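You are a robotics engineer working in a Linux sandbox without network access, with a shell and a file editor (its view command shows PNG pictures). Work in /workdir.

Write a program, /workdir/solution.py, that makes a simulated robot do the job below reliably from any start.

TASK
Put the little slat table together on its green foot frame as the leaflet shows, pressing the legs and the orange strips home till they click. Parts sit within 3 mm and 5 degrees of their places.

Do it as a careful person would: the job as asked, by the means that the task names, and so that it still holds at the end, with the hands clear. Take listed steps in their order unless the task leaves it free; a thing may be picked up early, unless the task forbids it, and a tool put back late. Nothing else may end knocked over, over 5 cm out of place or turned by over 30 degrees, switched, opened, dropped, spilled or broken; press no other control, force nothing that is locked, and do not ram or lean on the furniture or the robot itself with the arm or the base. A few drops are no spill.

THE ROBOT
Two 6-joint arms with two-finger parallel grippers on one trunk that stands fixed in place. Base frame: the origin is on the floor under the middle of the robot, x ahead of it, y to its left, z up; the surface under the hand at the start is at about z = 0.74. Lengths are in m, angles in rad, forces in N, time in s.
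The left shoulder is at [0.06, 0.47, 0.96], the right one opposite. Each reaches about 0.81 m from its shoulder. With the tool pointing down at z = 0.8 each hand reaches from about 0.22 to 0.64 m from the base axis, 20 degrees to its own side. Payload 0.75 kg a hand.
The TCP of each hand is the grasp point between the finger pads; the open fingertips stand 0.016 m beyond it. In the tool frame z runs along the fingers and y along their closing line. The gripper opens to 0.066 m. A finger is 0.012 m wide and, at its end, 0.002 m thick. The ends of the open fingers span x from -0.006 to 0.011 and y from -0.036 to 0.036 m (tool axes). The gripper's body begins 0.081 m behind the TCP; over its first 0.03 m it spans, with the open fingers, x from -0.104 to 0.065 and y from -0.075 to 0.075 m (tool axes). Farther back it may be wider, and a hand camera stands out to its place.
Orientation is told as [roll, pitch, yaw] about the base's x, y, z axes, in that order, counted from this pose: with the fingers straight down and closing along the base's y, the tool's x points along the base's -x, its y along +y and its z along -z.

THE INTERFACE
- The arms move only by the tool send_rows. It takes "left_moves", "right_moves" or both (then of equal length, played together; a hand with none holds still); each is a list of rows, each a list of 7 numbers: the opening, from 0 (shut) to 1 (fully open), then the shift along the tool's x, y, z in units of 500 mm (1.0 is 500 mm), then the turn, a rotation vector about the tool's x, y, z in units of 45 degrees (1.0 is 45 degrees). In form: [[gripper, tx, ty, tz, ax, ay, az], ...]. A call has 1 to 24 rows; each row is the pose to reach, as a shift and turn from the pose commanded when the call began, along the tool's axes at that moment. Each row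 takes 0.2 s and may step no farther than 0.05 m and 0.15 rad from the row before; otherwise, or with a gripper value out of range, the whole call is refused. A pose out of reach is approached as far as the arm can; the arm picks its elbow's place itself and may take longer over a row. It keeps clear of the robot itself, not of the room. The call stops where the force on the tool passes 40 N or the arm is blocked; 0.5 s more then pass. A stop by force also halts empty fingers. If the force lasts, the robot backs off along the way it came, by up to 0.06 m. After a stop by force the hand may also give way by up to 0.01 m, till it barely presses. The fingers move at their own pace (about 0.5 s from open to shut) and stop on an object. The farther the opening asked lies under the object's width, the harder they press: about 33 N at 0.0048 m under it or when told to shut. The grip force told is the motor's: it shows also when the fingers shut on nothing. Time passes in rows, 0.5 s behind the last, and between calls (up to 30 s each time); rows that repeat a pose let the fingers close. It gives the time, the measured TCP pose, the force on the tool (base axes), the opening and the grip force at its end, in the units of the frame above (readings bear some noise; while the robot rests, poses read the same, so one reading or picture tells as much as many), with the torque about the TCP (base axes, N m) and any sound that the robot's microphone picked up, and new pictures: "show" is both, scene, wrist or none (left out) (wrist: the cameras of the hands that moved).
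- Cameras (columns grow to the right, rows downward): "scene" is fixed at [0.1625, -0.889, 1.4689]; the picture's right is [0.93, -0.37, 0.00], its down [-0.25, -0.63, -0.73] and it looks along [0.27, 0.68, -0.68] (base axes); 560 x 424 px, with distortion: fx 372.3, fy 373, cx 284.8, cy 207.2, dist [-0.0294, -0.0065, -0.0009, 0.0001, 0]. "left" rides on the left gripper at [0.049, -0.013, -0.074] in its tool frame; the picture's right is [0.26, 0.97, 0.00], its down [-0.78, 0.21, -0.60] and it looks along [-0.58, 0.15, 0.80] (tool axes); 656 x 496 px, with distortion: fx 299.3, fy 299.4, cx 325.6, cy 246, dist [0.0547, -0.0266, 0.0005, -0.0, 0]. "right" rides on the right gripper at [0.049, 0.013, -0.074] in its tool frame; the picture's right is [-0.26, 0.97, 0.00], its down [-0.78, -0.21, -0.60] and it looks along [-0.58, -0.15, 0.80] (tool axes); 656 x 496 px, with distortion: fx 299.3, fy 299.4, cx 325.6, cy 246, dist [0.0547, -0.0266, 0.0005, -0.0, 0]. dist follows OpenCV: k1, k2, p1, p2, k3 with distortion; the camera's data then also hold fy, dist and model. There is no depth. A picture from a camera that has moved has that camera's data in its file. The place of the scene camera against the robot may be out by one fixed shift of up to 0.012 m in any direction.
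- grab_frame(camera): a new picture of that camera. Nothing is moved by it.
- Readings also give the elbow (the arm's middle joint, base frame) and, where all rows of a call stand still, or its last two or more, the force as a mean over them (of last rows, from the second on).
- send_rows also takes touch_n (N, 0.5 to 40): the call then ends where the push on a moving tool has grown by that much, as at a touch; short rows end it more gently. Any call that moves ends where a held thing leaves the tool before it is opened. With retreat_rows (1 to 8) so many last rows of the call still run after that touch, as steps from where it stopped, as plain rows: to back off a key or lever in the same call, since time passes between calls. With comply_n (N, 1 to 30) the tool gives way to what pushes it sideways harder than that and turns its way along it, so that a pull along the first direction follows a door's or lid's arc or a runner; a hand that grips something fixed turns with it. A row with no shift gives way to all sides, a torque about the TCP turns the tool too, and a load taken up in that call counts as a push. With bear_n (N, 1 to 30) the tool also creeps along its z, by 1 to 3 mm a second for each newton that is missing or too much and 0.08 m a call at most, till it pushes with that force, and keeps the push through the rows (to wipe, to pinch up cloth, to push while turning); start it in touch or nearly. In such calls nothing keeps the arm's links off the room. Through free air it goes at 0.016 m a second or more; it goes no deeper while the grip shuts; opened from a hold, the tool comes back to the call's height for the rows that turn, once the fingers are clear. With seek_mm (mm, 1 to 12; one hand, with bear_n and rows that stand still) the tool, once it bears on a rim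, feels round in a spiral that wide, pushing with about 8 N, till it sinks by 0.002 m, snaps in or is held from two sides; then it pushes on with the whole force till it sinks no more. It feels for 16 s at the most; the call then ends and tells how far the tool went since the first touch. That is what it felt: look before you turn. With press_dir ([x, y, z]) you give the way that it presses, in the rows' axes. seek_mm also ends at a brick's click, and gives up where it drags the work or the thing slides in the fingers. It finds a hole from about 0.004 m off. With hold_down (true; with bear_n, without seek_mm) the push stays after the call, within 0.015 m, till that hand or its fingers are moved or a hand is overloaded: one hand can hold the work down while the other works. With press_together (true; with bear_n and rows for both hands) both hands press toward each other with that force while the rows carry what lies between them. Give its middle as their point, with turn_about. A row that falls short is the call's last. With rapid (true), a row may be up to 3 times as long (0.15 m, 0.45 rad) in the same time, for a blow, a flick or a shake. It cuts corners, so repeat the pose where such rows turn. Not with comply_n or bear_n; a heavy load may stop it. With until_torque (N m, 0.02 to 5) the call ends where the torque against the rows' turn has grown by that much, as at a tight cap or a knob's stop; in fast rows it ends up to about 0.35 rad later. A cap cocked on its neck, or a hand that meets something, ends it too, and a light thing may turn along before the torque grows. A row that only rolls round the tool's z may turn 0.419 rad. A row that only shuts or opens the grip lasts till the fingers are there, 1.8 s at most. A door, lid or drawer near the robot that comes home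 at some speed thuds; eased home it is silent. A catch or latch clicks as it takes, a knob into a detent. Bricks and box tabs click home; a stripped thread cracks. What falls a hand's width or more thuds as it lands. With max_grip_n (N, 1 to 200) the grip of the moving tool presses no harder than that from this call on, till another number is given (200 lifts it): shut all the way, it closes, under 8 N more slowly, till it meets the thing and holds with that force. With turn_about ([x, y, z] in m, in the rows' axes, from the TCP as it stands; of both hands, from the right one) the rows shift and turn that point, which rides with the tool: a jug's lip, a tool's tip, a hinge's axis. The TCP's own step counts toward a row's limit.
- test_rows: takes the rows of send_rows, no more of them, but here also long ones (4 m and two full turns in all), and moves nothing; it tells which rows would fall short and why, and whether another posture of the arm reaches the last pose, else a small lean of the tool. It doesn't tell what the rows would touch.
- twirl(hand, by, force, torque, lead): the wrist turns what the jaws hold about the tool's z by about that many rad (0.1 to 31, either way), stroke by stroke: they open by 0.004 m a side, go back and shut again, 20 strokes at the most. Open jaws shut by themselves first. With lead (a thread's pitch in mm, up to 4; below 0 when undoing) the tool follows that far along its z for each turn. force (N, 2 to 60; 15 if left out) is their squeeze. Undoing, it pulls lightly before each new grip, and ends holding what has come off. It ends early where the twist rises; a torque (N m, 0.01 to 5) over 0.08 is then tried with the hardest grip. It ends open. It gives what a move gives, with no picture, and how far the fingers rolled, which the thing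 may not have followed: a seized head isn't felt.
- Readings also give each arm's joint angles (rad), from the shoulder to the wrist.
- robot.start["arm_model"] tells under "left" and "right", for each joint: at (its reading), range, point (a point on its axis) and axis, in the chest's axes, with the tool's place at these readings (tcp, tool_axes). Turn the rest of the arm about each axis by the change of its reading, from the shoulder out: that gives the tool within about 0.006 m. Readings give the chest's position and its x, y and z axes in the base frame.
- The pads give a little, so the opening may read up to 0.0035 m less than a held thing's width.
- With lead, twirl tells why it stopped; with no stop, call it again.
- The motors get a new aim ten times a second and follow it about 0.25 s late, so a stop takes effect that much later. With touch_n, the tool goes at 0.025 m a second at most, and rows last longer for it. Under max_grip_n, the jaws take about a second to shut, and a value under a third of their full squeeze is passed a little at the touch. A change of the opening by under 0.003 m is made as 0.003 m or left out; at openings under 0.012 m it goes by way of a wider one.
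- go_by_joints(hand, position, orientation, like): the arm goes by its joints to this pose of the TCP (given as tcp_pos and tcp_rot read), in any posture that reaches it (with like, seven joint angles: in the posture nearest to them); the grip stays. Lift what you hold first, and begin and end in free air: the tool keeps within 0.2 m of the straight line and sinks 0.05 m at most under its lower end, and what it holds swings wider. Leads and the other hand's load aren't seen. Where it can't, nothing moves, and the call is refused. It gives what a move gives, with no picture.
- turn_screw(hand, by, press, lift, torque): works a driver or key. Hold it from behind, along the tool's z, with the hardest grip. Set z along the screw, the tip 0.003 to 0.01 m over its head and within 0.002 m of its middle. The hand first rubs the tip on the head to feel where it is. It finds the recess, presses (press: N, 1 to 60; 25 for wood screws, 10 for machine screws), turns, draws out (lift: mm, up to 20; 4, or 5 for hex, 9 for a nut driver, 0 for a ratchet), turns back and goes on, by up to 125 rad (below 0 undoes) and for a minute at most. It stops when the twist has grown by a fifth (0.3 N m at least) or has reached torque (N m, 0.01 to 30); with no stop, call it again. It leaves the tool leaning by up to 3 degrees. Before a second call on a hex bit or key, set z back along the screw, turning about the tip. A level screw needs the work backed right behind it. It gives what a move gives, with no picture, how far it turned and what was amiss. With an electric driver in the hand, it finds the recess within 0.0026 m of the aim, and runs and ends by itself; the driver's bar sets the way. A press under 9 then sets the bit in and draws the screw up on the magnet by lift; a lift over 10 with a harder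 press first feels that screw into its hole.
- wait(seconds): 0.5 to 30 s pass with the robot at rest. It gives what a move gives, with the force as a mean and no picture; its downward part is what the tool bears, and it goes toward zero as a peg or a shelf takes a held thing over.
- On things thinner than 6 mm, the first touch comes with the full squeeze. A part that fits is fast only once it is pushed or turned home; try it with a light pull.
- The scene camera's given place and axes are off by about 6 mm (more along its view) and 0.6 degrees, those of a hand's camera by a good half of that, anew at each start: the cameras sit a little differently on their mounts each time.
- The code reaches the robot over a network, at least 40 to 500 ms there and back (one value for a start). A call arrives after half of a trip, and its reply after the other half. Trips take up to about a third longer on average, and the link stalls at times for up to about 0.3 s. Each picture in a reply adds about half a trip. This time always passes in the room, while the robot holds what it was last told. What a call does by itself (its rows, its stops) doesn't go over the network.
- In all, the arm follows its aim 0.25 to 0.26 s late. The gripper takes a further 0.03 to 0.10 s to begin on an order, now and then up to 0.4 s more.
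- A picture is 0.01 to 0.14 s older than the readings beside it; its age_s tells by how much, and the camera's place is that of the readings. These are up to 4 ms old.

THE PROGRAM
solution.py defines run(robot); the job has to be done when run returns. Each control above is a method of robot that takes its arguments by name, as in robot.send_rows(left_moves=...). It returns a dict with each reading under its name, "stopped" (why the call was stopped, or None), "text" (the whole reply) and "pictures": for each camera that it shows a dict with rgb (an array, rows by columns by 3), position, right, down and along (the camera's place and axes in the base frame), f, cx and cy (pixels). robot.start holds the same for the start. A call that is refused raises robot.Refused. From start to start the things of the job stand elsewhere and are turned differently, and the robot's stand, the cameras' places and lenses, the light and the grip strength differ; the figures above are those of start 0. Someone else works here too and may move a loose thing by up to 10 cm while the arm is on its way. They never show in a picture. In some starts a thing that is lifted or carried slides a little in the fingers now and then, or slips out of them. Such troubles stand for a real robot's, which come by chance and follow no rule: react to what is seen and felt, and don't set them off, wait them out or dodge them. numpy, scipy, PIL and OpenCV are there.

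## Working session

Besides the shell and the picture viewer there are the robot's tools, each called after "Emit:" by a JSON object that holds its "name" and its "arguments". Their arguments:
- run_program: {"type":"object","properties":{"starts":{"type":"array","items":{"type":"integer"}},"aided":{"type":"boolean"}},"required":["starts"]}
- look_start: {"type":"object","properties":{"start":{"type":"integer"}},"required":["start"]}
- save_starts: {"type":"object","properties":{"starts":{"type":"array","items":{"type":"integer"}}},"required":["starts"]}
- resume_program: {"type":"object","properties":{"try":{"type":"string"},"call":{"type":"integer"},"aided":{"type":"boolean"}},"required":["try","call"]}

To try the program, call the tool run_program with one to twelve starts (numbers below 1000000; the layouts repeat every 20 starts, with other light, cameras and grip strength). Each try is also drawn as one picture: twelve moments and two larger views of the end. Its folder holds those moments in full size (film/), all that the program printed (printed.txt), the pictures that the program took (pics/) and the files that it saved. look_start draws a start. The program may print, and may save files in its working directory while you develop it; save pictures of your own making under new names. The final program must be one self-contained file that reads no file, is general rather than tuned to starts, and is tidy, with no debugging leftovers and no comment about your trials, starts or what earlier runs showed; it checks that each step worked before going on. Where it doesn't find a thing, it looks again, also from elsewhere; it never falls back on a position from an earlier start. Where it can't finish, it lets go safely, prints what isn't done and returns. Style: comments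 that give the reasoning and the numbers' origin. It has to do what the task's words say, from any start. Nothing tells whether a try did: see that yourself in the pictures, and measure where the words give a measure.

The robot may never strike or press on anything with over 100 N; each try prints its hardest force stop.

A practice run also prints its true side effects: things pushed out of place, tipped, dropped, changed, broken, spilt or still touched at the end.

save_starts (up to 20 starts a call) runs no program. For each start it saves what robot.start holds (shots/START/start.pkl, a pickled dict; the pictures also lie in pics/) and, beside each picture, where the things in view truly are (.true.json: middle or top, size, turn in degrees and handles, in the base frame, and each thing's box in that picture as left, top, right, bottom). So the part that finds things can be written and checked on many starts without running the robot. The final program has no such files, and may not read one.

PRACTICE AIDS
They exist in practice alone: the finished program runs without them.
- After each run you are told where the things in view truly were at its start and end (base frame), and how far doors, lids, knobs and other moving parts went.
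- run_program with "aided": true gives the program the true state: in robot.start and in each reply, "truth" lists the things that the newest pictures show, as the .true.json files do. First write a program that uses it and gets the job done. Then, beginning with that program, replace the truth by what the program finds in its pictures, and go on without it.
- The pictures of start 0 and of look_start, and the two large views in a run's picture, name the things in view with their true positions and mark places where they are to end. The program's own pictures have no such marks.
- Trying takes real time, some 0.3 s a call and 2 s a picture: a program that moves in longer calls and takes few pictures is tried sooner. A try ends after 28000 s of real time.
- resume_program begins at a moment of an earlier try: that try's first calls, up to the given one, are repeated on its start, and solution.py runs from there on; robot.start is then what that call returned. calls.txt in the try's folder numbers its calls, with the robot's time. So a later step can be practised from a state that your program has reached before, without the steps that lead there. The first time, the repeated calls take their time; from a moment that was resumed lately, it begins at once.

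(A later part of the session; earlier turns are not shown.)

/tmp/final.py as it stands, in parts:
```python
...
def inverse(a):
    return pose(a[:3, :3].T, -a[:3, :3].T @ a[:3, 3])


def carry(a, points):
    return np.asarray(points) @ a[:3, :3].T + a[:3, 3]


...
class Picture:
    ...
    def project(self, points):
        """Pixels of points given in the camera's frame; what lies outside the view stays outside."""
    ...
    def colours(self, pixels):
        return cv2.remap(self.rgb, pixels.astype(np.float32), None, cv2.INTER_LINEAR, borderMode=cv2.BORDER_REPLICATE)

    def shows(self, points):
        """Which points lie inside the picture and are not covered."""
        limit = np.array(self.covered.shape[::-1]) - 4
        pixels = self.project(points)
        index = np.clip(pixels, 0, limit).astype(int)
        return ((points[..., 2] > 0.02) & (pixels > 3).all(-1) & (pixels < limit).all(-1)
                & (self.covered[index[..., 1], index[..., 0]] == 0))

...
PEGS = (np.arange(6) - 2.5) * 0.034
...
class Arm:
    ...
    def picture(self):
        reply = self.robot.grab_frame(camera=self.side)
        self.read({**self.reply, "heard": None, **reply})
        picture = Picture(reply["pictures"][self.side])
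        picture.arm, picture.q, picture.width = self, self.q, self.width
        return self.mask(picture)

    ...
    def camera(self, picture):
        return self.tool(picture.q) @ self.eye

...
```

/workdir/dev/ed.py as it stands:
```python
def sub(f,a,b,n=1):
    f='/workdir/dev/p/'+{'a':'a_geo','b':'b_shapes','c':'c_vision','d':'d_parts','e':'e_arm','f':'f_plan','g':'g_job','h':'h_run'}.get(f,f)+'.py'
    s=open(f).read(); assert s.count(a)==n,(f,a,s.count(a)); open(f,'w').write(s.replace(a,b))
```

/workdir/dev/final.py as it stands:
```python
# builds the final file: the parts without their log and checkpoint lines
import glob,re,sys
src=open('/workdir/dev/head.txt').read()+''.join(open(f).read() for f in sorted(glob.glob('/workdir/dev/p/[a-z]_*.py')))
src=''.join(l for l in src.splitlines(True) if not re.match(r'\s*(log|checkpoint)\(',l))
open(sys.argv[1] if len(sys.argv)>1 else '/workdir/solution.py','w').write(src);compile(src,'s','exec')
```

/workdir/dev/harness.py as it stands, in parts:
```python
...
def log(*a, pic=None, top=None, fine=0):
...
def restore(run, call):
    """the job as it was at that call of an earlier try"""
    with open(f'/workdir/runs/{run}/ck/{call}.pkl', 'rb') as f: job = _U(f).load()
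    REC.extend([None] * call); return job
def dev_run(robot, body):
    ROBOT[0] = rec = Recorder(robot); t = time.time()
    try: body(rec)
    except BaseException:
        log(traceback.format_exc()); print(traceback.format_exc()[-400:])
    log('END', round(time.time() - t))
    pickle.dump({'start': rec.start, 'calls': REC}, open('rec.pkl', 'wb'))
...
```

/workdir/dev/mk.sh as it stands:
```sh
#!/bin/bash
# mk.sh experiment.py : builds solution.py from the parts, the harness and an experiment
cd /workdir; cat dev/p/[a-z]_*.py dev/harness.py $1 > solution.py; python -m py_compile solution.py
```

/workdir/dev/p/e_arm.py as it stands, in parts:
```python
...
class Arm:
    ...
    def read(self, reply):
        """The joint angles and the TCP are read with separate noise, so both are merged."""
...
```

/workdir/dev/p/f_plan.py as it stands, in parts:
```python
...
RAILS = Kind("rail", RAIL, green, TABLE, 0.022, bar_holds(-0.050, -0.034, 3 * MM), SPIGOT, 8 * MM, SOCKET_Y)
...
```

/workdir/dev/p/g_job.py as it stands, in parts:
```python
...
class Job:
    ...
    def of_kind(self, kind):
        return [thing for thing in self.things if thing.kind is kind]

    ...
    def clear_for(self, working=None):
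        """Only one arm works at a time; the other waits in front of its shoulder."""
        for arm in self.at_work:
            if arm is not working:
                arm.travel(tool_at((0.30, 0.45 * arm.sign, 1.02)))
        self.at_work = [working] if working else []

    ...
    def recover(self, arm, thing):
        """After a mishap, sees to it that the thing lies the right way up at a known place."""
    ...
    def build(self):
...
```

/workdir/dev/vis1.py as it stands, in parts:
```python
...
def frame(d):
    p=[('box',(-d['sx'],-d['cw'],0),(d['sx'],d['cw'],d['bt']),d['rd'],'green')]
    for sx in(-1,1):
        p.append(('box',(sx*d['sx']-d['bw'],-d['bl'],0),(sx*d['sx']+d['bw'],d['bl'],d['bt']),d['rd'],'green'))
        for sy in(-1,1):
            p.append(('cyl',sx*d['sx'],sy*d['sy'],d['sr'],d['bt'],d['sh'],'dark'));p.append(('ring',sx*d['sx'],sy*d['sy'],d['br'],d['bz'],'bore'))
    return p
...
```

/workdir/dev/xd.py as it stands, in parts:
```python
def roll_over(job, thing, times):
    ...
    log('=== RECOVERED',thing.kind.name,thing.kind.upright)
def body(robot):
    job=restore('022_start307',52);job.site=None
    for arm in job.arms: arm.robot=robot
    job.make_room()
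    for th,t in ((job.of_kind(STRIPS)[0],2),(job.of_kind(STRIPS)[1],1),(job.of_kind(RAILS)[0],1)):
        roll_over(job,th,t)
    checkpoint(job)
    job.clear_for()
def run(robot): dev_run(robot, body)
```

```bash
cd /workdir/dev && python - <<'EOF'
from ed import sub
sub('g','''        if np.hypot(*place[2, :2]) < 0.05:  # it lies level, on its rest or on the table
''','''        if (np.abs(place[2, :2]) < [0.05, 0.12]).all():  # level, as far as a picture tells of a narrow bar
''')
EOF
cd .. && bash dev/mk.sh dev/xd.py
```

```text
(no output)
```

Emit:
{"name": "resume_program", "arguments": {"try": "022_start307", "call": 52}}

```text
start 307: the program ran to its end; ended at 651 s after 308 calls; force stops 0; side effects: none; picture: runs/028_start307/film.png
truly, at the start (base frame, m): foot frame middle [0.435, -0.07, 0.757], turned -90.0 degrees; pegged rail middle [0.347, -0.526, 0.754], turned -44.0 degrees; pegged rail middle [0.325, -0.307, 0.754], turned -122.0 degrees; dark slat middle [0.417, 0.287, 0.756], turned -8.0 degrees; pale slat middle [0.425, 0.336, 0.756], turned -8.0 degrees; pale slat middle [0.41, 0.237, 0.756], turned -8.0 degrees; pale slat middle [0.403, 0.188, 0.756], turned -8.0 degrees; pale slat middle [0.389, 0.089, 0.756], turned -8.0 degrees; dark slat middle [0.396, 0.138, 0.756], turned -8.0 degrees; table leg middle [0.528, -0.287, 0.797], turned -93.0 degrees; table leg middle [0.525, -0.337, 0.797], turned -93.0 degrees; table leg middle [0.522, -0.387, 0.797], turned -93.0 degrees; table leg middle [0.519, -0.437, 0.797], turned -93.0 degrees; keeper strip middle [0.518, -0.209, 0.746], turned 90.0 degrees; keeper strip middle [0.64, -0.429, 0.746], turned -151.0 degrees; slat rest middle [0.407, 0.213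, 0.746], turned -98.0 degrees
truly, at the end (base frame, m): foot frame middle [0.379, -0.105, 0.757], turned -60.0 degrees; pegged rail middle [0.347, -0.526, 0.754], turned -44.0 degrees; pegged rail middle [0.326, -0.3, 0.754], turned -125.0 degrees; dark slat middle [0.417, 0.287, 0.756], turned -8.0 degrees; pale slat middle [0.425, 0.336, 0.756], turned -8.0 degrees; pale slat middle [0.41, 0.237, 0.756], turned -8.0 degrees; pale slat middle [0.403, 0.188, 0.756], turned -8.0 degrees; pale slat middle [0.389, 0.089, 0.756], turned -8.0 degrees; dark slat middle [0.396, 0.138, 0.756], turned -8.0 degrees; table leg middle [0.528, -0.287, 0.797], turned -93.0 degrees; table leg middle [0.525, -0.337, 0.797], turned -93.0 degrees; table leg middle [0.522, -0.387, 0.797], turned -93.0 degrees; table leg middle [0.519, -0.437, 0.797], turned -93.0 degrees; keeper strip middle [0.519, -0.545, 0.746], turned 105.0 degrees; keeper strip middle [0.383, -0.411, 0.746], turned 105.0 degrees; leg holder middle [0.524, -0.362, 0.753], turned -93.0 degrees
Setting a strip right: the strip is not where it was.
Setting a strip right: the right arm stopped: stopped in row 5 (right hand): the held thing left the tool; the commanded pose is now the measured one.
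^^^^^^^^^^^^^^^^^^^^^^^^^^^^^^^^^^^^^^^^^
  File "solution.py", line 817, in travel
    self.drive(up + across + down)
    ~~~~~~~~~~^^^^^^^^^^^^^^^^^^^^
  File "solution.py", line 761, in drive
    raise Trouble(f"the {self.side} arm stopped: {stop}")
<run_path>.Trouble: the right arm stopped: stopped in row 1 (right hand): the held thing left the tool; the commanded pose is now the measured one
```

```bash
cd /workdir && grep -v nudge runs/028_start307/log.txt | sed -n '20,400p' | cut -c1-180 | sed 's/np.float64//g'
```

```text
#93 look strip 170 [94.8 98.7 90.9 0.0] [-0.2 0.3 0.6 -0.4 1.3 -0.0] [009]
#95 look strip 120 [94.5 98.0 90.9 0.0] [-0.1 -0.1 -0.4 0.0 0.0 1.0] [010]
#97 look strip 170 [94.8 98.7 90.9 0.0] [0.3 -0.2 0.1 -3.7 -3.0 -1.2] [011]
#100 gripped 17.0 [1.9 -0.1 -0.2 -0.3 2.6 0.3] 
#102 in hand strip 145 [84.2 92.2 76.2 0.0] [0.3 0.2 -0.3 -3.8 -1.2 -3.6] [012]
#106 look strip 180 [81.1 68.4 93.8 0.0] [1.3 2.0 -1.9 -34.5 -25.3 3.1] [013]
#108 look strip 180 [74.8 68.4 81.2 0.0] [-0.1 0.2 -0.4 2.3 -3.8 0.0] [014]
#108 face 10.50458 0.0 
#110 look strip 180 [48.8 66.4 31.2 0.0] [0.2 0.0 -0.4 0.6 -2.0 -3.7] [015]
#114 gripped 10.9 [0.6 0.5 0.1 -7.5 -0.0 -0.1] 
#120 look strip 120 [89.6 88.2 90.9 0.0] [-1.5 7.4 1.8 -3.4 -0.3 45.1] [016]
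#122 look strip 170 [83.6 76.3 90.9 0.0] [0.1 0.8 -0.2 -1.0 -0.0 2.6] [017]
#124 look strip 170 [83.0 75.0 90.9 0.0] [-0.1 -0.8 -0.1 -1.2 -1.1 -1.5] [018]
#127 gripped 17.2 [0.5 0.5 -0.2 7.3 -0.5 3.3] 
#133 in hand strip 147 [74.3 71.3 77.3 0.0] [0.5 0.0 -0.1 -5.6 16.8 -0.5] [019]
#136 laid [0.2 0.0 0.0 -2.4 -1.1 4.2] 
#138 === ROLLED strip 2 
#142 top [020]
#142 search strip 0.96 [517.0 -549.0] 14 1 
#142 top [021]
#142 search strip 0.93 [517.0 -549.0] 14 0 
#142 kinds [(False, 156, (0.9))] 
#142 face -68.20183 0.0 
#142 again strip (back) [515.0 -550.6 740.6 -41.7 1.0 252.3] [022]
#142 HOLD strip 0.2 right [-56.6 0.0] 
#142 spot 433 0.2 [515.0 -550.0] 
#144 look strip 109 [15.7 1.0 33.3 0.0] [-9.8 1.6 -1.3 -0.2 3.2 7.0] [023]
#144 TROUBLE the strip is not where it was 
#148 top [024]
#148 search strip 0.95 [553.0 -600.0] 12 1 
#148 top [025]
#148 search strip 0.87 [553.0 -600.0] 12 1 
#148 kinds [(False, 170, (0.95)), (True, 84, (0.65))] 
#148 face -72.93839 0.0 
#148 again strip (back) [553.5 -603.3 738.5 -19.0 -14.6 229.7] [026]
#148 HOLD strip 0.2 right [-56.6 0.0] 
#148 spot 433 0.2 [515.0 -550.0] 
#150 look strip 180 [96.2 98.7 93.8 0.0] [0.4 1.2 1.2 0.4 0.9 -3.6] [027]
#152 look strip 170 [94.8 98.7 90.9 0.0] [0.1 -0.3 -0.5 -3.6 1.5 -1.2] [028]
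#154 look strip 170 [94.5 98.0 90.9 0.0] [-0.0 0.6 -0.4 -4.7 0.7 0.6] [029]
#157 gripped 17.0 [0.9 0.6 0.5 3.7 2.1 -1.9] 
#159 in hand strip 149 [89.4 92.4 86.4 0.0] [1.3 0.2 0.2 -2.7 -7.5 -4.8] [030]
#163 look strip 180 [87.5 87.5 87.5 0.0] [1.2 6.0 0.4 14.4 -0.9 -37.8] [031]
#165 look strip 180 [80.6 73.7 87.5 0.0] [-0.3 -0.2 0.2 -3.5 0.9 -1.1] [032]
#165 face 13.766813 0.0 
#168 look strip 180 [70.5 81.6 59.4 0.0] [0.2 0.5 -0.0 2.8 -2.5 2.4] [033]
#177 gripped 11.0 [-0.6 -1.0 -0.9 -8.7 -0.9 2.2] 
#183 look strip 180 [62.8 63.2 62.5 0.0] [1.5 -0.6 2.7 2.8 13.8 1.3] [034]
#185 look strip 170 [75.7 60.5 90.9 0.0] [-0.2 0.4 0.4 -0.0 -0.7 0.6] [035]
#185 face -48.20218 0.0 
#191 look strip 120 [91.0 91.2 90.9 0.0] [-1.9 2.6 1.5 1.8 -2.5 9.7] [036]
#193 look strip 170 [84.3 77.6 90.9 0.0] [-0.0 0.3 0.1 -1.9 -3.6 1.7] [037]
#193 face 0.4213333 0.0 
#195 look strip 170 [78.7 71.1 86.4 0.0] [0.2 -0.1 -0.7 -3.1 -2.3 -0.0] [038]
#198 gripped 17.0 [-0.7 0.2 0.5 -7.6 -1.8 -2.8] 
#204 in hand strip 145 [83.1 89.0 77.3 0.0] [-0.2 0.2 -0.3 -5.9 11.8 2.7] [039]
#207 laid [-2.3 0.5 -0.8 6.1 7.9 -2.0] 
#209 === RECOVERED strip None 
#209 HOLD strip 4.4 right [-45.2 87.3] 
#211 look strip 165 [93.5 98.7 88.2 0.0] [-0.6 -0.1 0.8 0.3 2.7 -2.0] [040]
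#213 look strip 158 [91.7 98.7 83.3 0.0] [-0.2 -0.2 0.3 -4.4 0.9 0.4] [041]
#215 look strip 156 [91.0 97.3 83.3 0.0] [0.4 0.0 -0.7 -2.0 -0.6 -0.1] [042]
#217 gripped 17.0 [-1.1 -0.1 -0.8 2.6 1.5 -5.8] 
#219 in hand strip 132 [91.1 97.6 83.3 0.0] [-0.3 0.2 -0.1 -4.8 -4.5 0.0] [043]
#223 look strip 180 [77.8 61.8 93.8 0.0] [1.0 1.9 -4.1 -34.5 -22.4 6.0] [044]
#225 look strip 180 [61.2 59.9 62.5 0.0] [0.2 0.8 -0.2 -1.1 1.7 1.5] [045]
#225 face 14.708376 0.0 
#227 look strip 180 [63.5 64.5 62.5 0.0] [0.2 -0.8 0.3 1.4 -3.9 -4.3] [046]
#230 gripped 10.9 [-0.2 0.6 -0.1 2.2 -4.8 -4.2] 
#237 look strip 180 [66.5 73.7 59.4 0.0] [1.0 -2.0 1.3 7.6 25.4 2.6] [047]
#239 look strip 180 [74.8 68.4 81.2 0.0] [-0.6 -0.2 0.1 0.0 0.0 1.0] [048]
#242 look strip 170 [79.7 68.4 90.9 0.0] [1.3 0.2 -0.2 -0.9 1.2 -0.6] [049]
#247 gripped 11.0 [1.5 0.5 -0.0 -4.7 1.6 -8.9] 
#253 in hand strip 132 [80.9 72.9 88.9 0.0] [-1.6 -0.0 -0.5 -4.0 28.3 0.7] [050]
#255 laid [-0.7 0.4 0.2 3.4 1.4 0.5] 
#257 === ROLLED strip 1 
#261 top [051]
#261 search strip 0.65 [637.0 -435.0] 118 0 
#261 top [052]
#261 search strip 0.99 [637.0 -435.0] 118 1 
#261 kinds [(True, 170, (0.95))] 
#261 again strip (side) [637.5 -436.2 739.5 2.1 -18.1 -1068.6] [053]
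#261 HOLD strip 4.3 right [-53.8 174.5] 
#261 spot 443 0.5 [380.0 -415.0] 
#263 look strip 170 [87.9 84.9 90.9 0.0] [0.1 -0.4 1.1 -0.5 -0.1 4.5] [054]
#265 look strip 170 [94.8 98.7 90.9 0.0] [-0.1 -0.1 0.2 -2.5 3.9 -0.6] [055]
#267 look strip 152 [69.3 71.5 66.7 0.0] [-0.2 -0.2 -0.5 -3.2 -0.4 -0.1] [056]
#270 gripped 11.0 [-0.4 0.6 -0.7 1.1 4.4 -5.3] 
#272 in hand strip 123 [64.9 70.4 58.3 0.0] [0.3 0.1 -0.4 -1.2 -0.1 5.2] [057]
#273 STOPPED stopped in row 5 (right hand): the held thing left the tool; the commanded pose is now the measured one 
#273 TROUBLE the right arm stopped: stopped in row 5 (right hand): the held thing left the tool; the commanded pose is now the measured one 
#279 top [058]
#279 search strip 0.57 [625.0 -432.0] 116 0 
#279 top [059]
#279 search strip 0.97 [625.0 -432.0] 116 1 
#279 kinds [(True, 170, (0.95))] 
#279 again strip (side) [623.4 -430.7 740.1 6.4 -14.9 -1098.4] [060]
#279 HOLD strip 4.4 right [-53.8 174.5] 
#279 spot 443 0.5 [380.0 -415.0] 
#282 look strip 170 [86.6 82.2 90.9 0.0] [0.2 -0.1 1.1 1.0 0.1 1.9] [061]
#284 look strip 170 [84.9 78.9 90.9 0.0] [0.3 0.1 -0.2 1.5 2.0 1.1] [062]
#288 look strip 157 [68.5 63.1 75.0 0.0] [-0.3 -0.1 -1.5 -2.2 1.8 2.8] [063]
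#293 gripped 10.9 [0.8 -1.0 -0.4 -3.9 -0.1 3.0] 
#295 in hand strip 120 [66.2 68.1 63.6 0.0] [0.1 -0.0 0.3 -0.4 -9.6 -10.2] [064]
#299 look strip 180 [69.2 94.7 43.8 0.0] [-0.8 1.5 7.8 31.7 39.2 12.0] [065]
#301 look strip 180 [55.4 67.1 43.8 0.0] [-0.1 -0.3 -0.5 -0.4 0.5 0.3] [066]
#301 face 18.781328 0.0 
#303 look strip 180 [56.4 69.1 43.8 0.0] [0.0 -0.3 -0.1 1.6 -2.6 0.5] [067]
#306 gripped 10.9 [-0.1 0.1 0.6 -0.2 -1.5 -1.1] 
#313 look strip 120 [89.8 93.1 86.4 0.0] [-4.0 5.8 3.0 -0.6 8.3 9.1] [068]
#315 look strip 170 [79.0 71.7 86.4 0.0] [-0.4 -0.6 0.3 0.0 -1.8 1.0] [069]
#315 face -70.80784 0.0 
#321 look strip 170 [77.0 63.2 90.9 0.0] [-6.4 -8.9 2.8 -38.5 30.5 69.2] [070]
#323 look strip 120 [82.2 73.5 90.9 0.0] [0.4 0.5 0.4 0.3 -2.7 2.1] [071]
#323 face 0.49061775 0.0 
#328 look strip 159 [76.2 70.2 83.3 0.0] [-0.1 -0.1 -1.0 -0.4 -2.8 5.5] [072]
#337 gripped 17.2 [-0.3 0.6 -0.6 -3.9 -5.1 0.3] 
#343 in hand strip 130 [91.5 98.4 83.3 0.0] [-0.9 0.4 -1.5 -4.9 -29.7 2.6] [073]
#346 laid [-3.1 0.0 -2.2 -0.2 12.8 0.7] 
#348 === RECOVERED strip None 
#348 HOLD rail 0.8 right [-43.8 174.5] 
#350 look rail 293 [95.4 95.8 95.1 0.0] [-0.1 0.6 0.7 1.0 -3.6 1.4] [074]
#352 look rail 283 [88.4 90.7 86.1 0.0] [0.1 -0.1 0.4 0.3 0.9 -0.4] [075]
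#354 look rail 260 [87.9 90.6 85.2 0.0] [-0.7 -0.2 -1.1 -1.6 1.3 1.8] [076]
#357 gripped 21.0 [1.6 -0.5 -0.4 0.6 -0.9 2.0] 
#359 in hand rail 196 [0.0 0.0 0.0 0.0] [-0.1 0.0 -0.0 -0.2 -1.2 -0.5] [077]
#360 STOPPED stopped in row 1 (right hand): the held thing left the tool; the commanded pose is now the measured one 
#360 Traceback (most recent call last):
  File "solution.py", line 1855, in dev_run
    try: body(rec)
         ~~~~^^^^^
  File "solution.py", line 1899, in body
    roll_over(job,th,t)
    ~~~~~~~~~^^^^^^^^^^
  File "solution.py", line 1880, in roll_over
    job.pass_on(arm,thing,np.pi/2,side,min(side.holds,key=lambda h:h[1])[0])
    ~~~~~~~~~~~^^^^^^^^^^^^^^^^^^^^^^^^^^^^^^^^^^^^^^^^^^^^^^^^^^^^^^^^^^^^^
  File "solution.py", line 1494, in pass_on
    giver.travel(choose_meeting((giver, taker), (inverse(in_hand), hold)) @ inverse(in_hand))
    ~~~~~~~~~~~~^^^^^^^^^^^^^^^^^^^^^^^^^^^^^^^^^^^^^^^^^^^^^^^^^^^^^^^^^^^^^^^^^^^^^^^^^^^^^
  File "solution.py", line 817, in travel
    self.drive(up + across + down)
    ~~~~~~~~~~^^^^^^^^^^^^^^^^^^^^
  File "solution.py", line 761, in drive
    raise Trouble(f"the {self.side} arm stopped: {stop}")
<run_path>.Trouble: the right arm stopped: stopped in row 1 (right hand): the held thing left the tool; the commanded pose is now the measured one
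 
#360 END 536 
```

View /workdir/runs/028_start307/film.png

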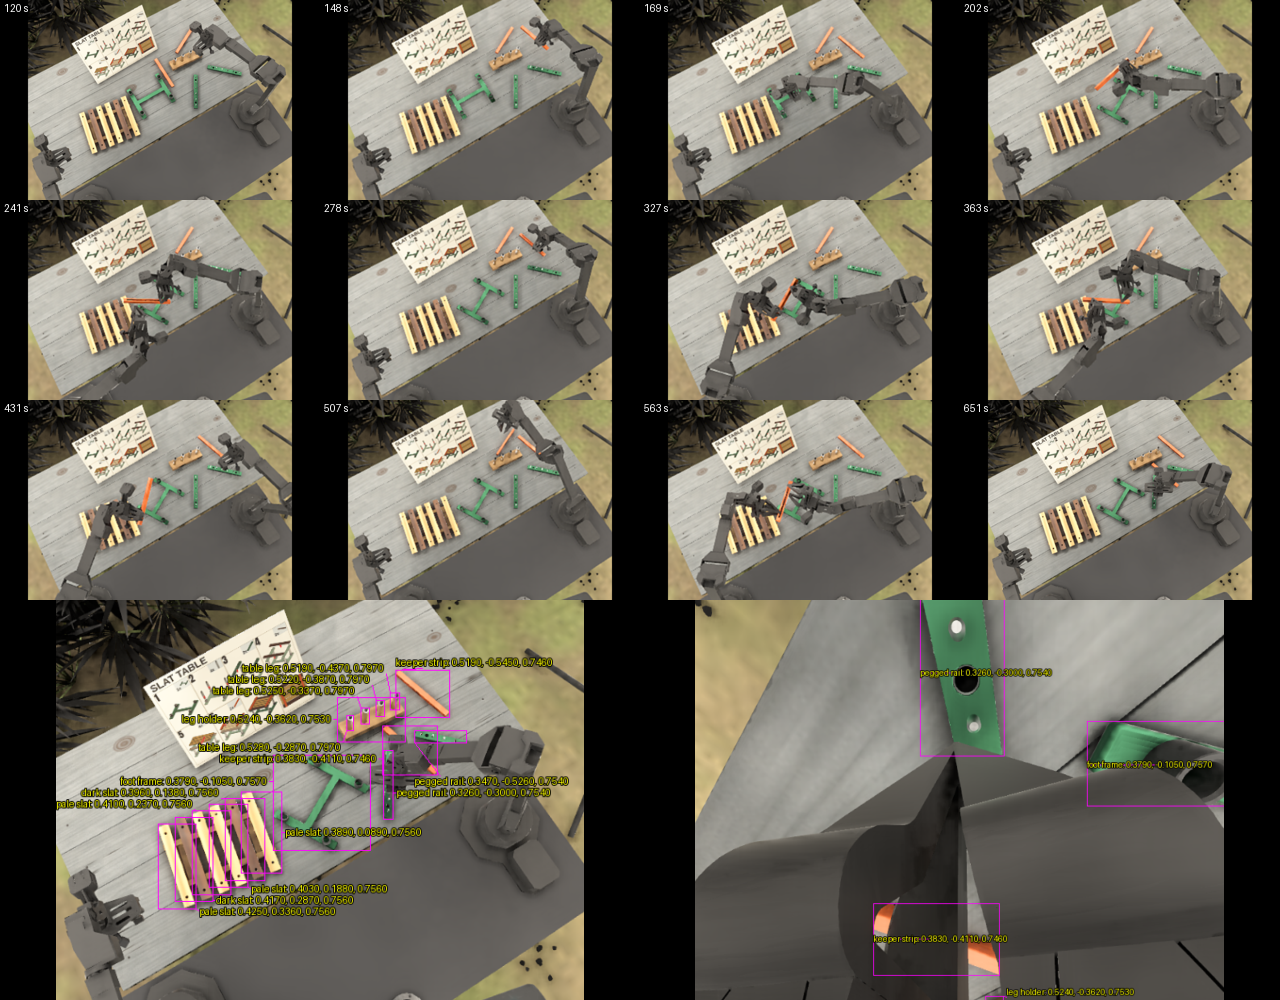

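```bash
cd /workdir && python - <<'EOF'
s=open('dev/xd.py').read()
s=s[:s.index('def body')]+'''def body(robot):
    job=restore('022_start318',CK);job.site=job.frame.place
    for arm in job.arms: arm.robot=robot
    for th in job.of_kind(RAILS):
        for _ in range(3):
            try:
                roll_over(job,th,1);break
            except Trouble as t:
                log('harness',t);job.recover(job.at_work[0],th)
    job.build()
    job.clear_for()
def run(robot): dev_run(robot, body)
'''
import os
cks=sorted(int(f[:-4]) for f in os.listdir('runs/022_start318/ck'));print(cks)
open('dev/xe.py','w').write(s.replace('CK',str(cks[5])))
EOF
grep "CHECKPOINT\|HOLD\|TROUBLE" runs/022_start318/log.txt | head -20; bash dev/mk.sh dev/xe.py
```

```text
[35, 79, 113, 140, 176, 205, 233, 263, 294, 321, 343, 365, 399, 424, 462, 498]
#35 CHECKPOINT 
#35 HOLD strip 9.9 right [6.2 174.5] 
#62 HOLD foot frame 0.3 right [3.4 0.0] 
#79 CHECKPOINT 
#79 HOLD leg 0.5 right [0.5 -174.5] 
#113 CHECKPOINT 
#113 HOLD leg 0.2 right [2.0 -87.3] 
#140 CHECKPOINT 
#140 HOLD leg 0.3 right [2.0 -87.3] 
#176 CHECKPOINT 
#176 HOLD leg 0.1 right [3.4 0.0] 
#205 CHECKPOINT 
#205 HOLD rail 0.8 right [-43.8 174.5] 
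#233 CHECKPOINT 
#233 HOLD rail 1.3 right [-27.8 174.5] 
#263 CHECKPOINT 
#263 HOLD dark slat 1.3 left [-66.0 -87.3] 
#294 CHECKPOINT 
#294 HOLD dark slat 0.7 left [-64.6 0.0] 
#321 CHECKPOINT 
```

Emit:
{"name": "resume_program", "arguments": {"try": "022_start318", "call": 205}}

```text
start 318: the program ran to its end; ended at 977 s after 533 calls; force stops 0; side effects: none; picture: runs/029_start318/film.png
truly, at the start (base frame, m): foot frame middle [0.382, -0.126, 0.757], turned -99.0 degrees; pegged rail middle [0.279, -0.36, 0.754], turned -88.0 degrees; pegged rail middle [0.304, -0.433, 0.754], turned -90.0 degrees; dark slat middle [0.409, 0.275, 0.756], turned -13.0 degrees; pale slat middle [0.42, 0.324, 0.756], turned -13.0 degrees; pale slat middle [0.397, 0.227, 0.756], turned -13.0 degrees; pale slat middle [0.386, 0.178, 0.756], turned -13.0 degrees; pale slat middle [0.363, 0.081, 0.756], turned -13.0 degrees; dark slat middle [0.374, 0.129, 0.756], turned -13.0 degrees; table leg middle [0.478, -0.306, 0.797], turned -85.0 degrees; table leg middle [0.482, -0.356, 0.797], turned -85.0 degrees; table leg middle [0.486, -0.406, 0.797], turned -85.0 degrees; table leg middle [0.49, -0.456, 0.797], turned -85.0 degrees; keeper strip middle [0.314, -0.56, 0.746], turned 80.0 degrees; keeper strip middle [0.261, -0.495, 0.746], turned -97.0 degrees; leg holder middle [0.484, -0.381, 0.753], turned -85.0 degrees
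truly, at the end (base frame, m): foot frame middle [0.338, -0.104, 0.757], turned -71.0 degrees; pegged rail middle [0.369, -0.195, 0.856], turned -71.0 degrees; pegged rail middle [0.308, -0.015, 0.856], turned -71.0 degrees; dark slat middle [0.257, -0.132, 0.861], turned -71.0 degrees; pale slat middle [0.322, -0.109, 0.861], turned -71.0 degrees; pale slat middle [0.355, -0.099, 0.861], turned -71.0 degrees; pale slat middle [0.387, -0.088, 0.861], turned -71.0 degrees; pale slat middle [0.291, -0.121, 0.861], turned -71.0 degrees; dark slat middle [0.419, -0.078, 0.861], turned -71.0 degrees; table leg middle [0.304, -0.216, 0.803], turned -56.0 degrees; table leg middle [0.243, -0.036, 0.803], turned -41.0 degrees; table leg middle [0.433, -0.172, 0.803], turned -102.0 degrees; keeper strip middle [0.369, -0.195, 0.871], turned 109.0 degrees; keeper strip middle [0.308, -0.015, 0.871], turned -71.0 degrees; leg holder middle [0.482, -0.381, 0.753], turned -86.0 degrees; slat rest middle [0.392, 0.202, 0.746], turned -103.0 degrees
```

```bash
cd /workdir && grep -v nudge runs/029_start318/log.txt | awk '/table [0-9]/{exit} {print}' | cut -c1-150 | sed 's/np.float64//g' | grep -v "look rail"; grep "TROUBLE\|STOPPED" runs/029_start318/log.txt
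```

```text
#205 HOLD rail 1.1 right [-43.8 174.5] 
#213 gripped 20.9 [-0.3 0.3 -0.6 -1.6 -2.6 -1.3] 
#215 in hand rail 244 [82.6 83.6 81.5 0.0] [-0.3 -0.1 -0.1 -2.4 0.8 2.7] [004]
#221 face -0.6819725 100.0 
#229 gripped 14.5 [1.5 -0.4 -0.7 -6.1 1.1 -7.5] 
#248 gripped 14.5 [-1.9 -0.7 0.7 -2.2 4.3 1.0] 
#254 in hand rail 126 [75.8 69.5 83.3 0.0] [-0.2 -0.3 1.3 -4.5 7.0 -2.0] [011]
#257 laid [-0.4 -0.2 -0.1 -0.0 -2.6 -1.0] 
#259 === ROLLED rail 1 
#263 top [012]
#263 search rail 0.62 [319.0 -429.0] 2 0 
#263 top [013]
#263 search rail 0.92 [319.0 -429.0] 2 1 
#263 kinds [(True, 104, (0.91))] 
#263 again rail (side) [308.2 -428.0 749.0 -0.1 4.4 21.4] [014]
#263 HOLD rail 0.7 right [-27.8 174.5] 
#263 spot 150 0.6 [350.0 -400.0] 
#272 gripped 14.5 [1.6 -0.6 0.6 1.1 1.8 -2.6] 
#274 in hand rail 123 [79.1 75.7 83.3 0.0] [-0.9 0.1 -0.2 1.9 -7.3 -1.1] [018]
#280 face -18.236542 100.0 
#285 gripped 14.5 [-0.4 -0.8 0.1 11.5 0.8 3.7] 
#294 face 20.820213 0.0 
#302 gripped 20.9 [-1.3 -0.1 0.5 -7.0 3.7 2.6] 
#308 in hand rail 264 [83.5 84.5 82.4 0.0] [-0.6 -0.1 0.6 3.4 3.0 -4.9] [025]
#311 laid [-4.7 -0.2 -1.5 -1.6 10.2 -0.6] 
#313 === RECOVERED rail None 
#313 HOLD rail 2.0 right [-27.8 174.5] 
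#321 gripped 20.9 [0.8 -0.5 -0.2 0.5 0.8 4.7] 
#324 in hand rail 197 [79.0 81.9 76.2 0.0] [-0.1 -0.1 0.0 -0.2 0.1 -5.9] [029]
#330 face -0.30612946 100.0 
#337 gripped 14.5 [-0.3 1.0 0.2 6.3 -0.5 3.8] 
#358 gripped 14.5 [-2.4 0.1 0.4 -5.0 2.0 0.7] 
#364 in hand rail 120 [76.8 71.4 83.3 0.0] [-0.8 -0.2 1.5 2.8 9.1 3.3] [036]
#367 laid [-0.0 -0.7 -0.2 2.4 -0.3 -3.4] 
#369 === ROLLED rail 1 
#373 top [037]
#373 search rail 0.61 [295.0 -354.0] 4 0 
#373 top [038]
#373 search rail 0.91 [295.0 -354.0] 4 1 
#373 kinds [(True, 144, (0.87))] 
#373 again rail (side) [291.4 -354.4 741.9 25.6 8.5 53.2] [039]
#373 HOLD rail 1.2 right [-27.8 174.5] 
#373 spot 243 0.8 [335.0 -355.0] 
#382 gripped 14.5 [1.1 -0.9 0.7 0.5 -2.9 -0.4] 
#385 in hand rail 124 [76.4 70.7 83.3 0.0] [-1.1 0.2 -0.2 3.3 -4.3 -3.0] [043]
#391 face -27.70009 100.0 
#396 gripped 14.5 [0.5 -0.8 0.2 -1.2 1.3 3.0] 
#405 face 24.98951 0.0 
#417 gripped 21.2 [0.1 -1.4 -0.4 -6.4 2.8 -8.6] 
#423 in hand rail 246 [80.5 82.8 78.1 0.0] [0.2 -0.1 0.6 5.4 -0.9 -6.8] [050]
#426 laid [-0.3 0.6 -1.1 2.2 -0.4 4.1] 
#428 === RECOVERED rail None 
#428 HOLD rail 0.4 right [-45.2 87.3] 
#438 gripped 20.9 [0.4 -0.2 1.0 2.4 2.5 -7.1] 
#441 in hand rail 264 [69.0 67.4 70.7 0.0] [1.3 0.0 0.6 1.7 -2.5 4.6] [054]
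```

View /workdir/runs/029_start318/film.png

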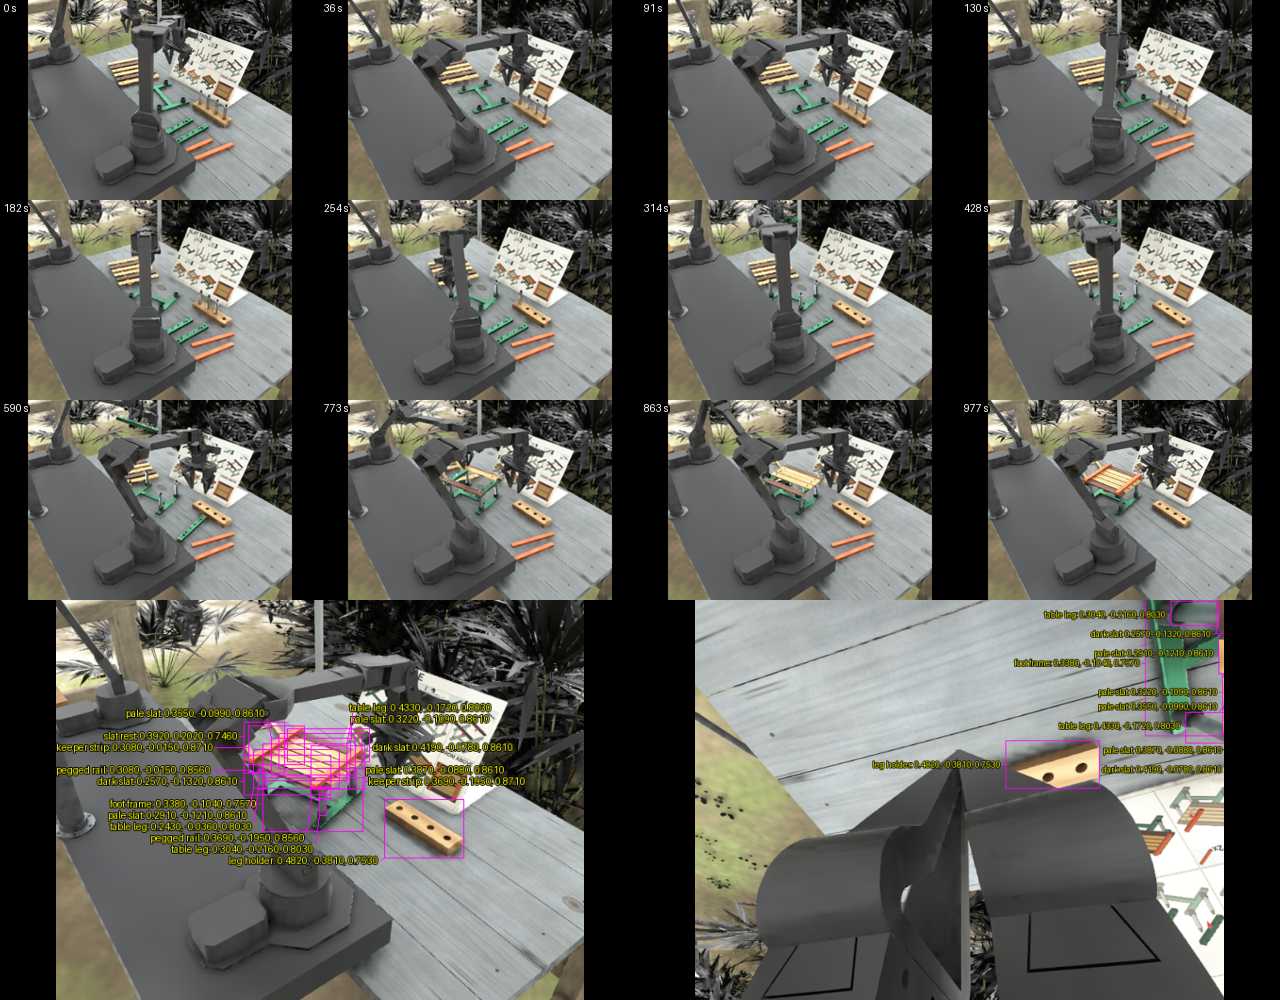

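```bash
cd /workdir && python - <<'EOF'
s=open('dev/head.txt').read()
s=s.replace("A part that slips or has been moved is searched for and taken again.\n","A part that slips or has been moved is searched for and taken again; a bar that has rolled over is\nset right by passing it from hand to hand.\n")
open('dev/head.txt','w').write(s)
EOF
python dev/final.py && wc -l solution.py && awk 'length>120' solution.py; grep -n "log(\|checkpoint\|traceback\|pickle\|open(" solution.py | grep -v "np.log"; python - <<'EOF'
import ast,re,builtins
src=open('/workdir/solution.py').read();t=ast.parse(src)
defs=set()
for n in ast.walk(t):
    if isinstance(n,(ast.FunctionDef,ast.ClassDef)): defs.add(n.name)
    if isinstance(n,ast.Name) and isinstance(n.ctx,ast.Store): defs.add(n.id)
    if isinstance(n,ast.alias): defs.add(n.asname or n.name)
    if isinstance(n,ast.arg): defs.add(n.arg)
    if isinstance(n,ast.ExceptHandler) and n.name: defs.add(n.name)
used={n.id for n in ast.walk(t) if isinstance(n,ast.Name) and isinstance(n.ctx,ast.Load)}|{n.attr for n in ast.walk(t) if isinstance(n,ast.Attribute)}
print('unused',sorted(defs-used))
print('undefined',sorted({n.id for n in ast.walk(t) if isinstance(n,ast.Name) and isinstance(n.ctx,ast.Load)}-defs-set(dir(builtins))))
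for f in ast.walk(t):
    if isinstance(f,ast.FunctionDef):
        st={n.id for n in ast.walk(f) if isinstance(n,ast.Name) and isinstance(n.ctx,ast.Store)}|{a.arg for a in f.args.args}
        ld={n.id for n in ast.walk(f) if isinstance(n,ast.Name) and isinstance(n.ctx,ast.Load)}
        if st-ld-{'_','self'}: print(f.name,st-ld)
EOF
sed -n 1,115p solution.py; cp solution.py dev/final_v2.py
```

```text
1775 solution.py
        points = carry(inverse(picture.arm.camera(picture)) @ thing.place, [(x, y, thing.kind.height + z) for x in PEGS])
unused ['_', '__init__', 'run']
undefined []
"""Puts the slat table together on its green foot frame, in the leaflet's order: four legs pressed into
the sockets, two rails on the legs, six slats on the rails' pegs (the dark ones outermost), and two
orange strips pressed onto the pegs.

The parts fit to about a millimetre, while the arms' readings are off by degrees and their joints stick.
So everything rests on the hands' cameras:

1. Each arm looks at the foot frame in several postures, which shows how its readings are off. The
   same pictures, laid onto the table's plane, show where the loose parts lie.
2. The foot frame is moved to where both arms can reach all its seats.
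3. Part by part: look, grip, carry, then measure the part and its seat in one picture, lower it, and
   look again whether it has gone in. Legs and strips are pressed till their snap is heard; rails and
   slats are checked by sight once they are let go.

A part that slips or has been moved is searched for and taken again; a bar that has rolled over is
set right by passing it from hand to hand.
"""

import itertools
import re
from contextlib import suppress
from copy import copy
from dataclasses import dataclass, replace
from functools import reduce

import cv2
import numpy as np
from scipy.spatial import ConvexHull
from scipy.spatial.transform import Rotation

MM = 0.001
DEG = np.pi / 180
AXES = np.eye(3)


class Trouble(Exception):
    """A step did not work."""


class BaseLost(Trouble):
    """What a part is to be put on is not where it was."""


class WrongFace(Trouble):
    """A part is offered to a hand with its underside foremost."""


# ---------------------------------------------------------------- poses (4 x 4 matrices)

def pose(rotation=AXES, position=(0, 0, 0)):
    out = np.eye(4)
    out[:3, :3], out[:3, 3] = rotation, position
    return out


def about_x(angle):
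    c, s = np.cos(angle), np.sin(angle)
    return np.array([[1, 0, 0], [0, c, -s], [0, s, c]])


def about_y(angle):
    c, s = np.cos(angle), np.sin(angle)
    return np.array([[c, 0, s], [0, 1, 0], [-s, 0, c]])


def about_z(angle):
    c, s = np.cos(angle), np.sin(angle)
    return np.array([[c, -s, 0], [s, c, 0], [0, 0, 1]])


def at(x=0.0, y=0.0, z=0.0, yaw=0.0):
    return pose(about_z(yaw), (x, y, z))


def inverse(a):
    return pose(a[:3, :3].T, -a[:3, :3].T @ a[:3, 3])


def carry(a, points):
    return np.asarray(points) @ a[:3, :3].T + a[:3, 3]


def twist(six):
    """The pose made of a shift and a rotation vector."""
    return pose(cv2.Rodrigues(np.array(six[3:6], float))[0], six[:3])


def untwist(a):
    return np.r_[a[:3, 3], Rotation.from_matrix(a[:3, :3]).as_rotvec()]


def gap(a, b):
    """Shift and turn that lead from pose a to pose b, along the base's axes."""
    return untwist(pose(b[:3, :3] @ a[:3, :3].T, b[:3, 3] - a[:3, 3]))


def along_axes(a):
    """The matrix that turns a shift and turn from the base's axes into those of pose a."""
    return np.kron(np.eye(2), a[:3, :3].T)


def heading(a):
    return np.arctan2(a[1, 0], a[0, 0])


def levelled(a):
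    return at(*a[:3, 3], heading(a))


def ramp(value, low, high):
    return np.clip((value - low) / (high - low), 0, 1)


# ---------------------------------------------------------------- shapes
# A model is a list of shapes. A shape tells the edges it shows to an eye, where a sight line runs
```

```bash
cd /workdir/dev && python - <<'EOF'
from ed import sub
sub('g','''        points = carry(inverse(picture.arm.camera(picture)) @ thing.place, [(x, y, thing.kind.height + z) for x in PEGS])
        return np.where(picture.shows(points)[:, None], picture.colours(picture.project(points)[None])[0], np.nan)

''','''        points = carry(seen, [(x, y, thing.kind.height + z) for x in PEGS])
        return np.where(picture.shows(points)[:, None], picture.colours(picture.project(points)[None])[0], np.nan)

    seen = inverse(picture.arm.camera(picture)) @ thing.place
''')
EOF
cd .. && python dev/final.py && awk 'length>120' solution.py; grep -n -A14 "^def shows_underside" solution.py; cp solution.py dev/final_v2.py
```

```text
1206:def shows_underside(picture, thing):
1207-    """Whether the face that is taken for the top is not: a strip's underside has a dark groove 7 mm
1208-    wide, and a rail's is green where the pegs should be."""
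1209-    def colours(y, z):
1210-        points = carry(seen, [(x, y, thing.kind.height + z) for x in PEGS])
1211-        return np.where(picture.shows(points)[:, None], picture.colours(picture.project(points)[None])[0], np.nan)
1212-
1213-    seen = inverse(picture.arm.camera(picture)) @ thing.place
1214-    if thing.kind is STRIPS:
1215-        beside = (brightness(colours(-6.5 * MM, 0)) + brightness(colours(6.5 * MM, 0))) / 2
1216-        return np.nanmedian(beside - brightness(colours(0, 0))) > 0.15
1217-    return thing.kind is RAILS and np.nanmedian(green(colours(0, 4 * MM))) > 0.6
1218-
1219-
1220-class Job:
```

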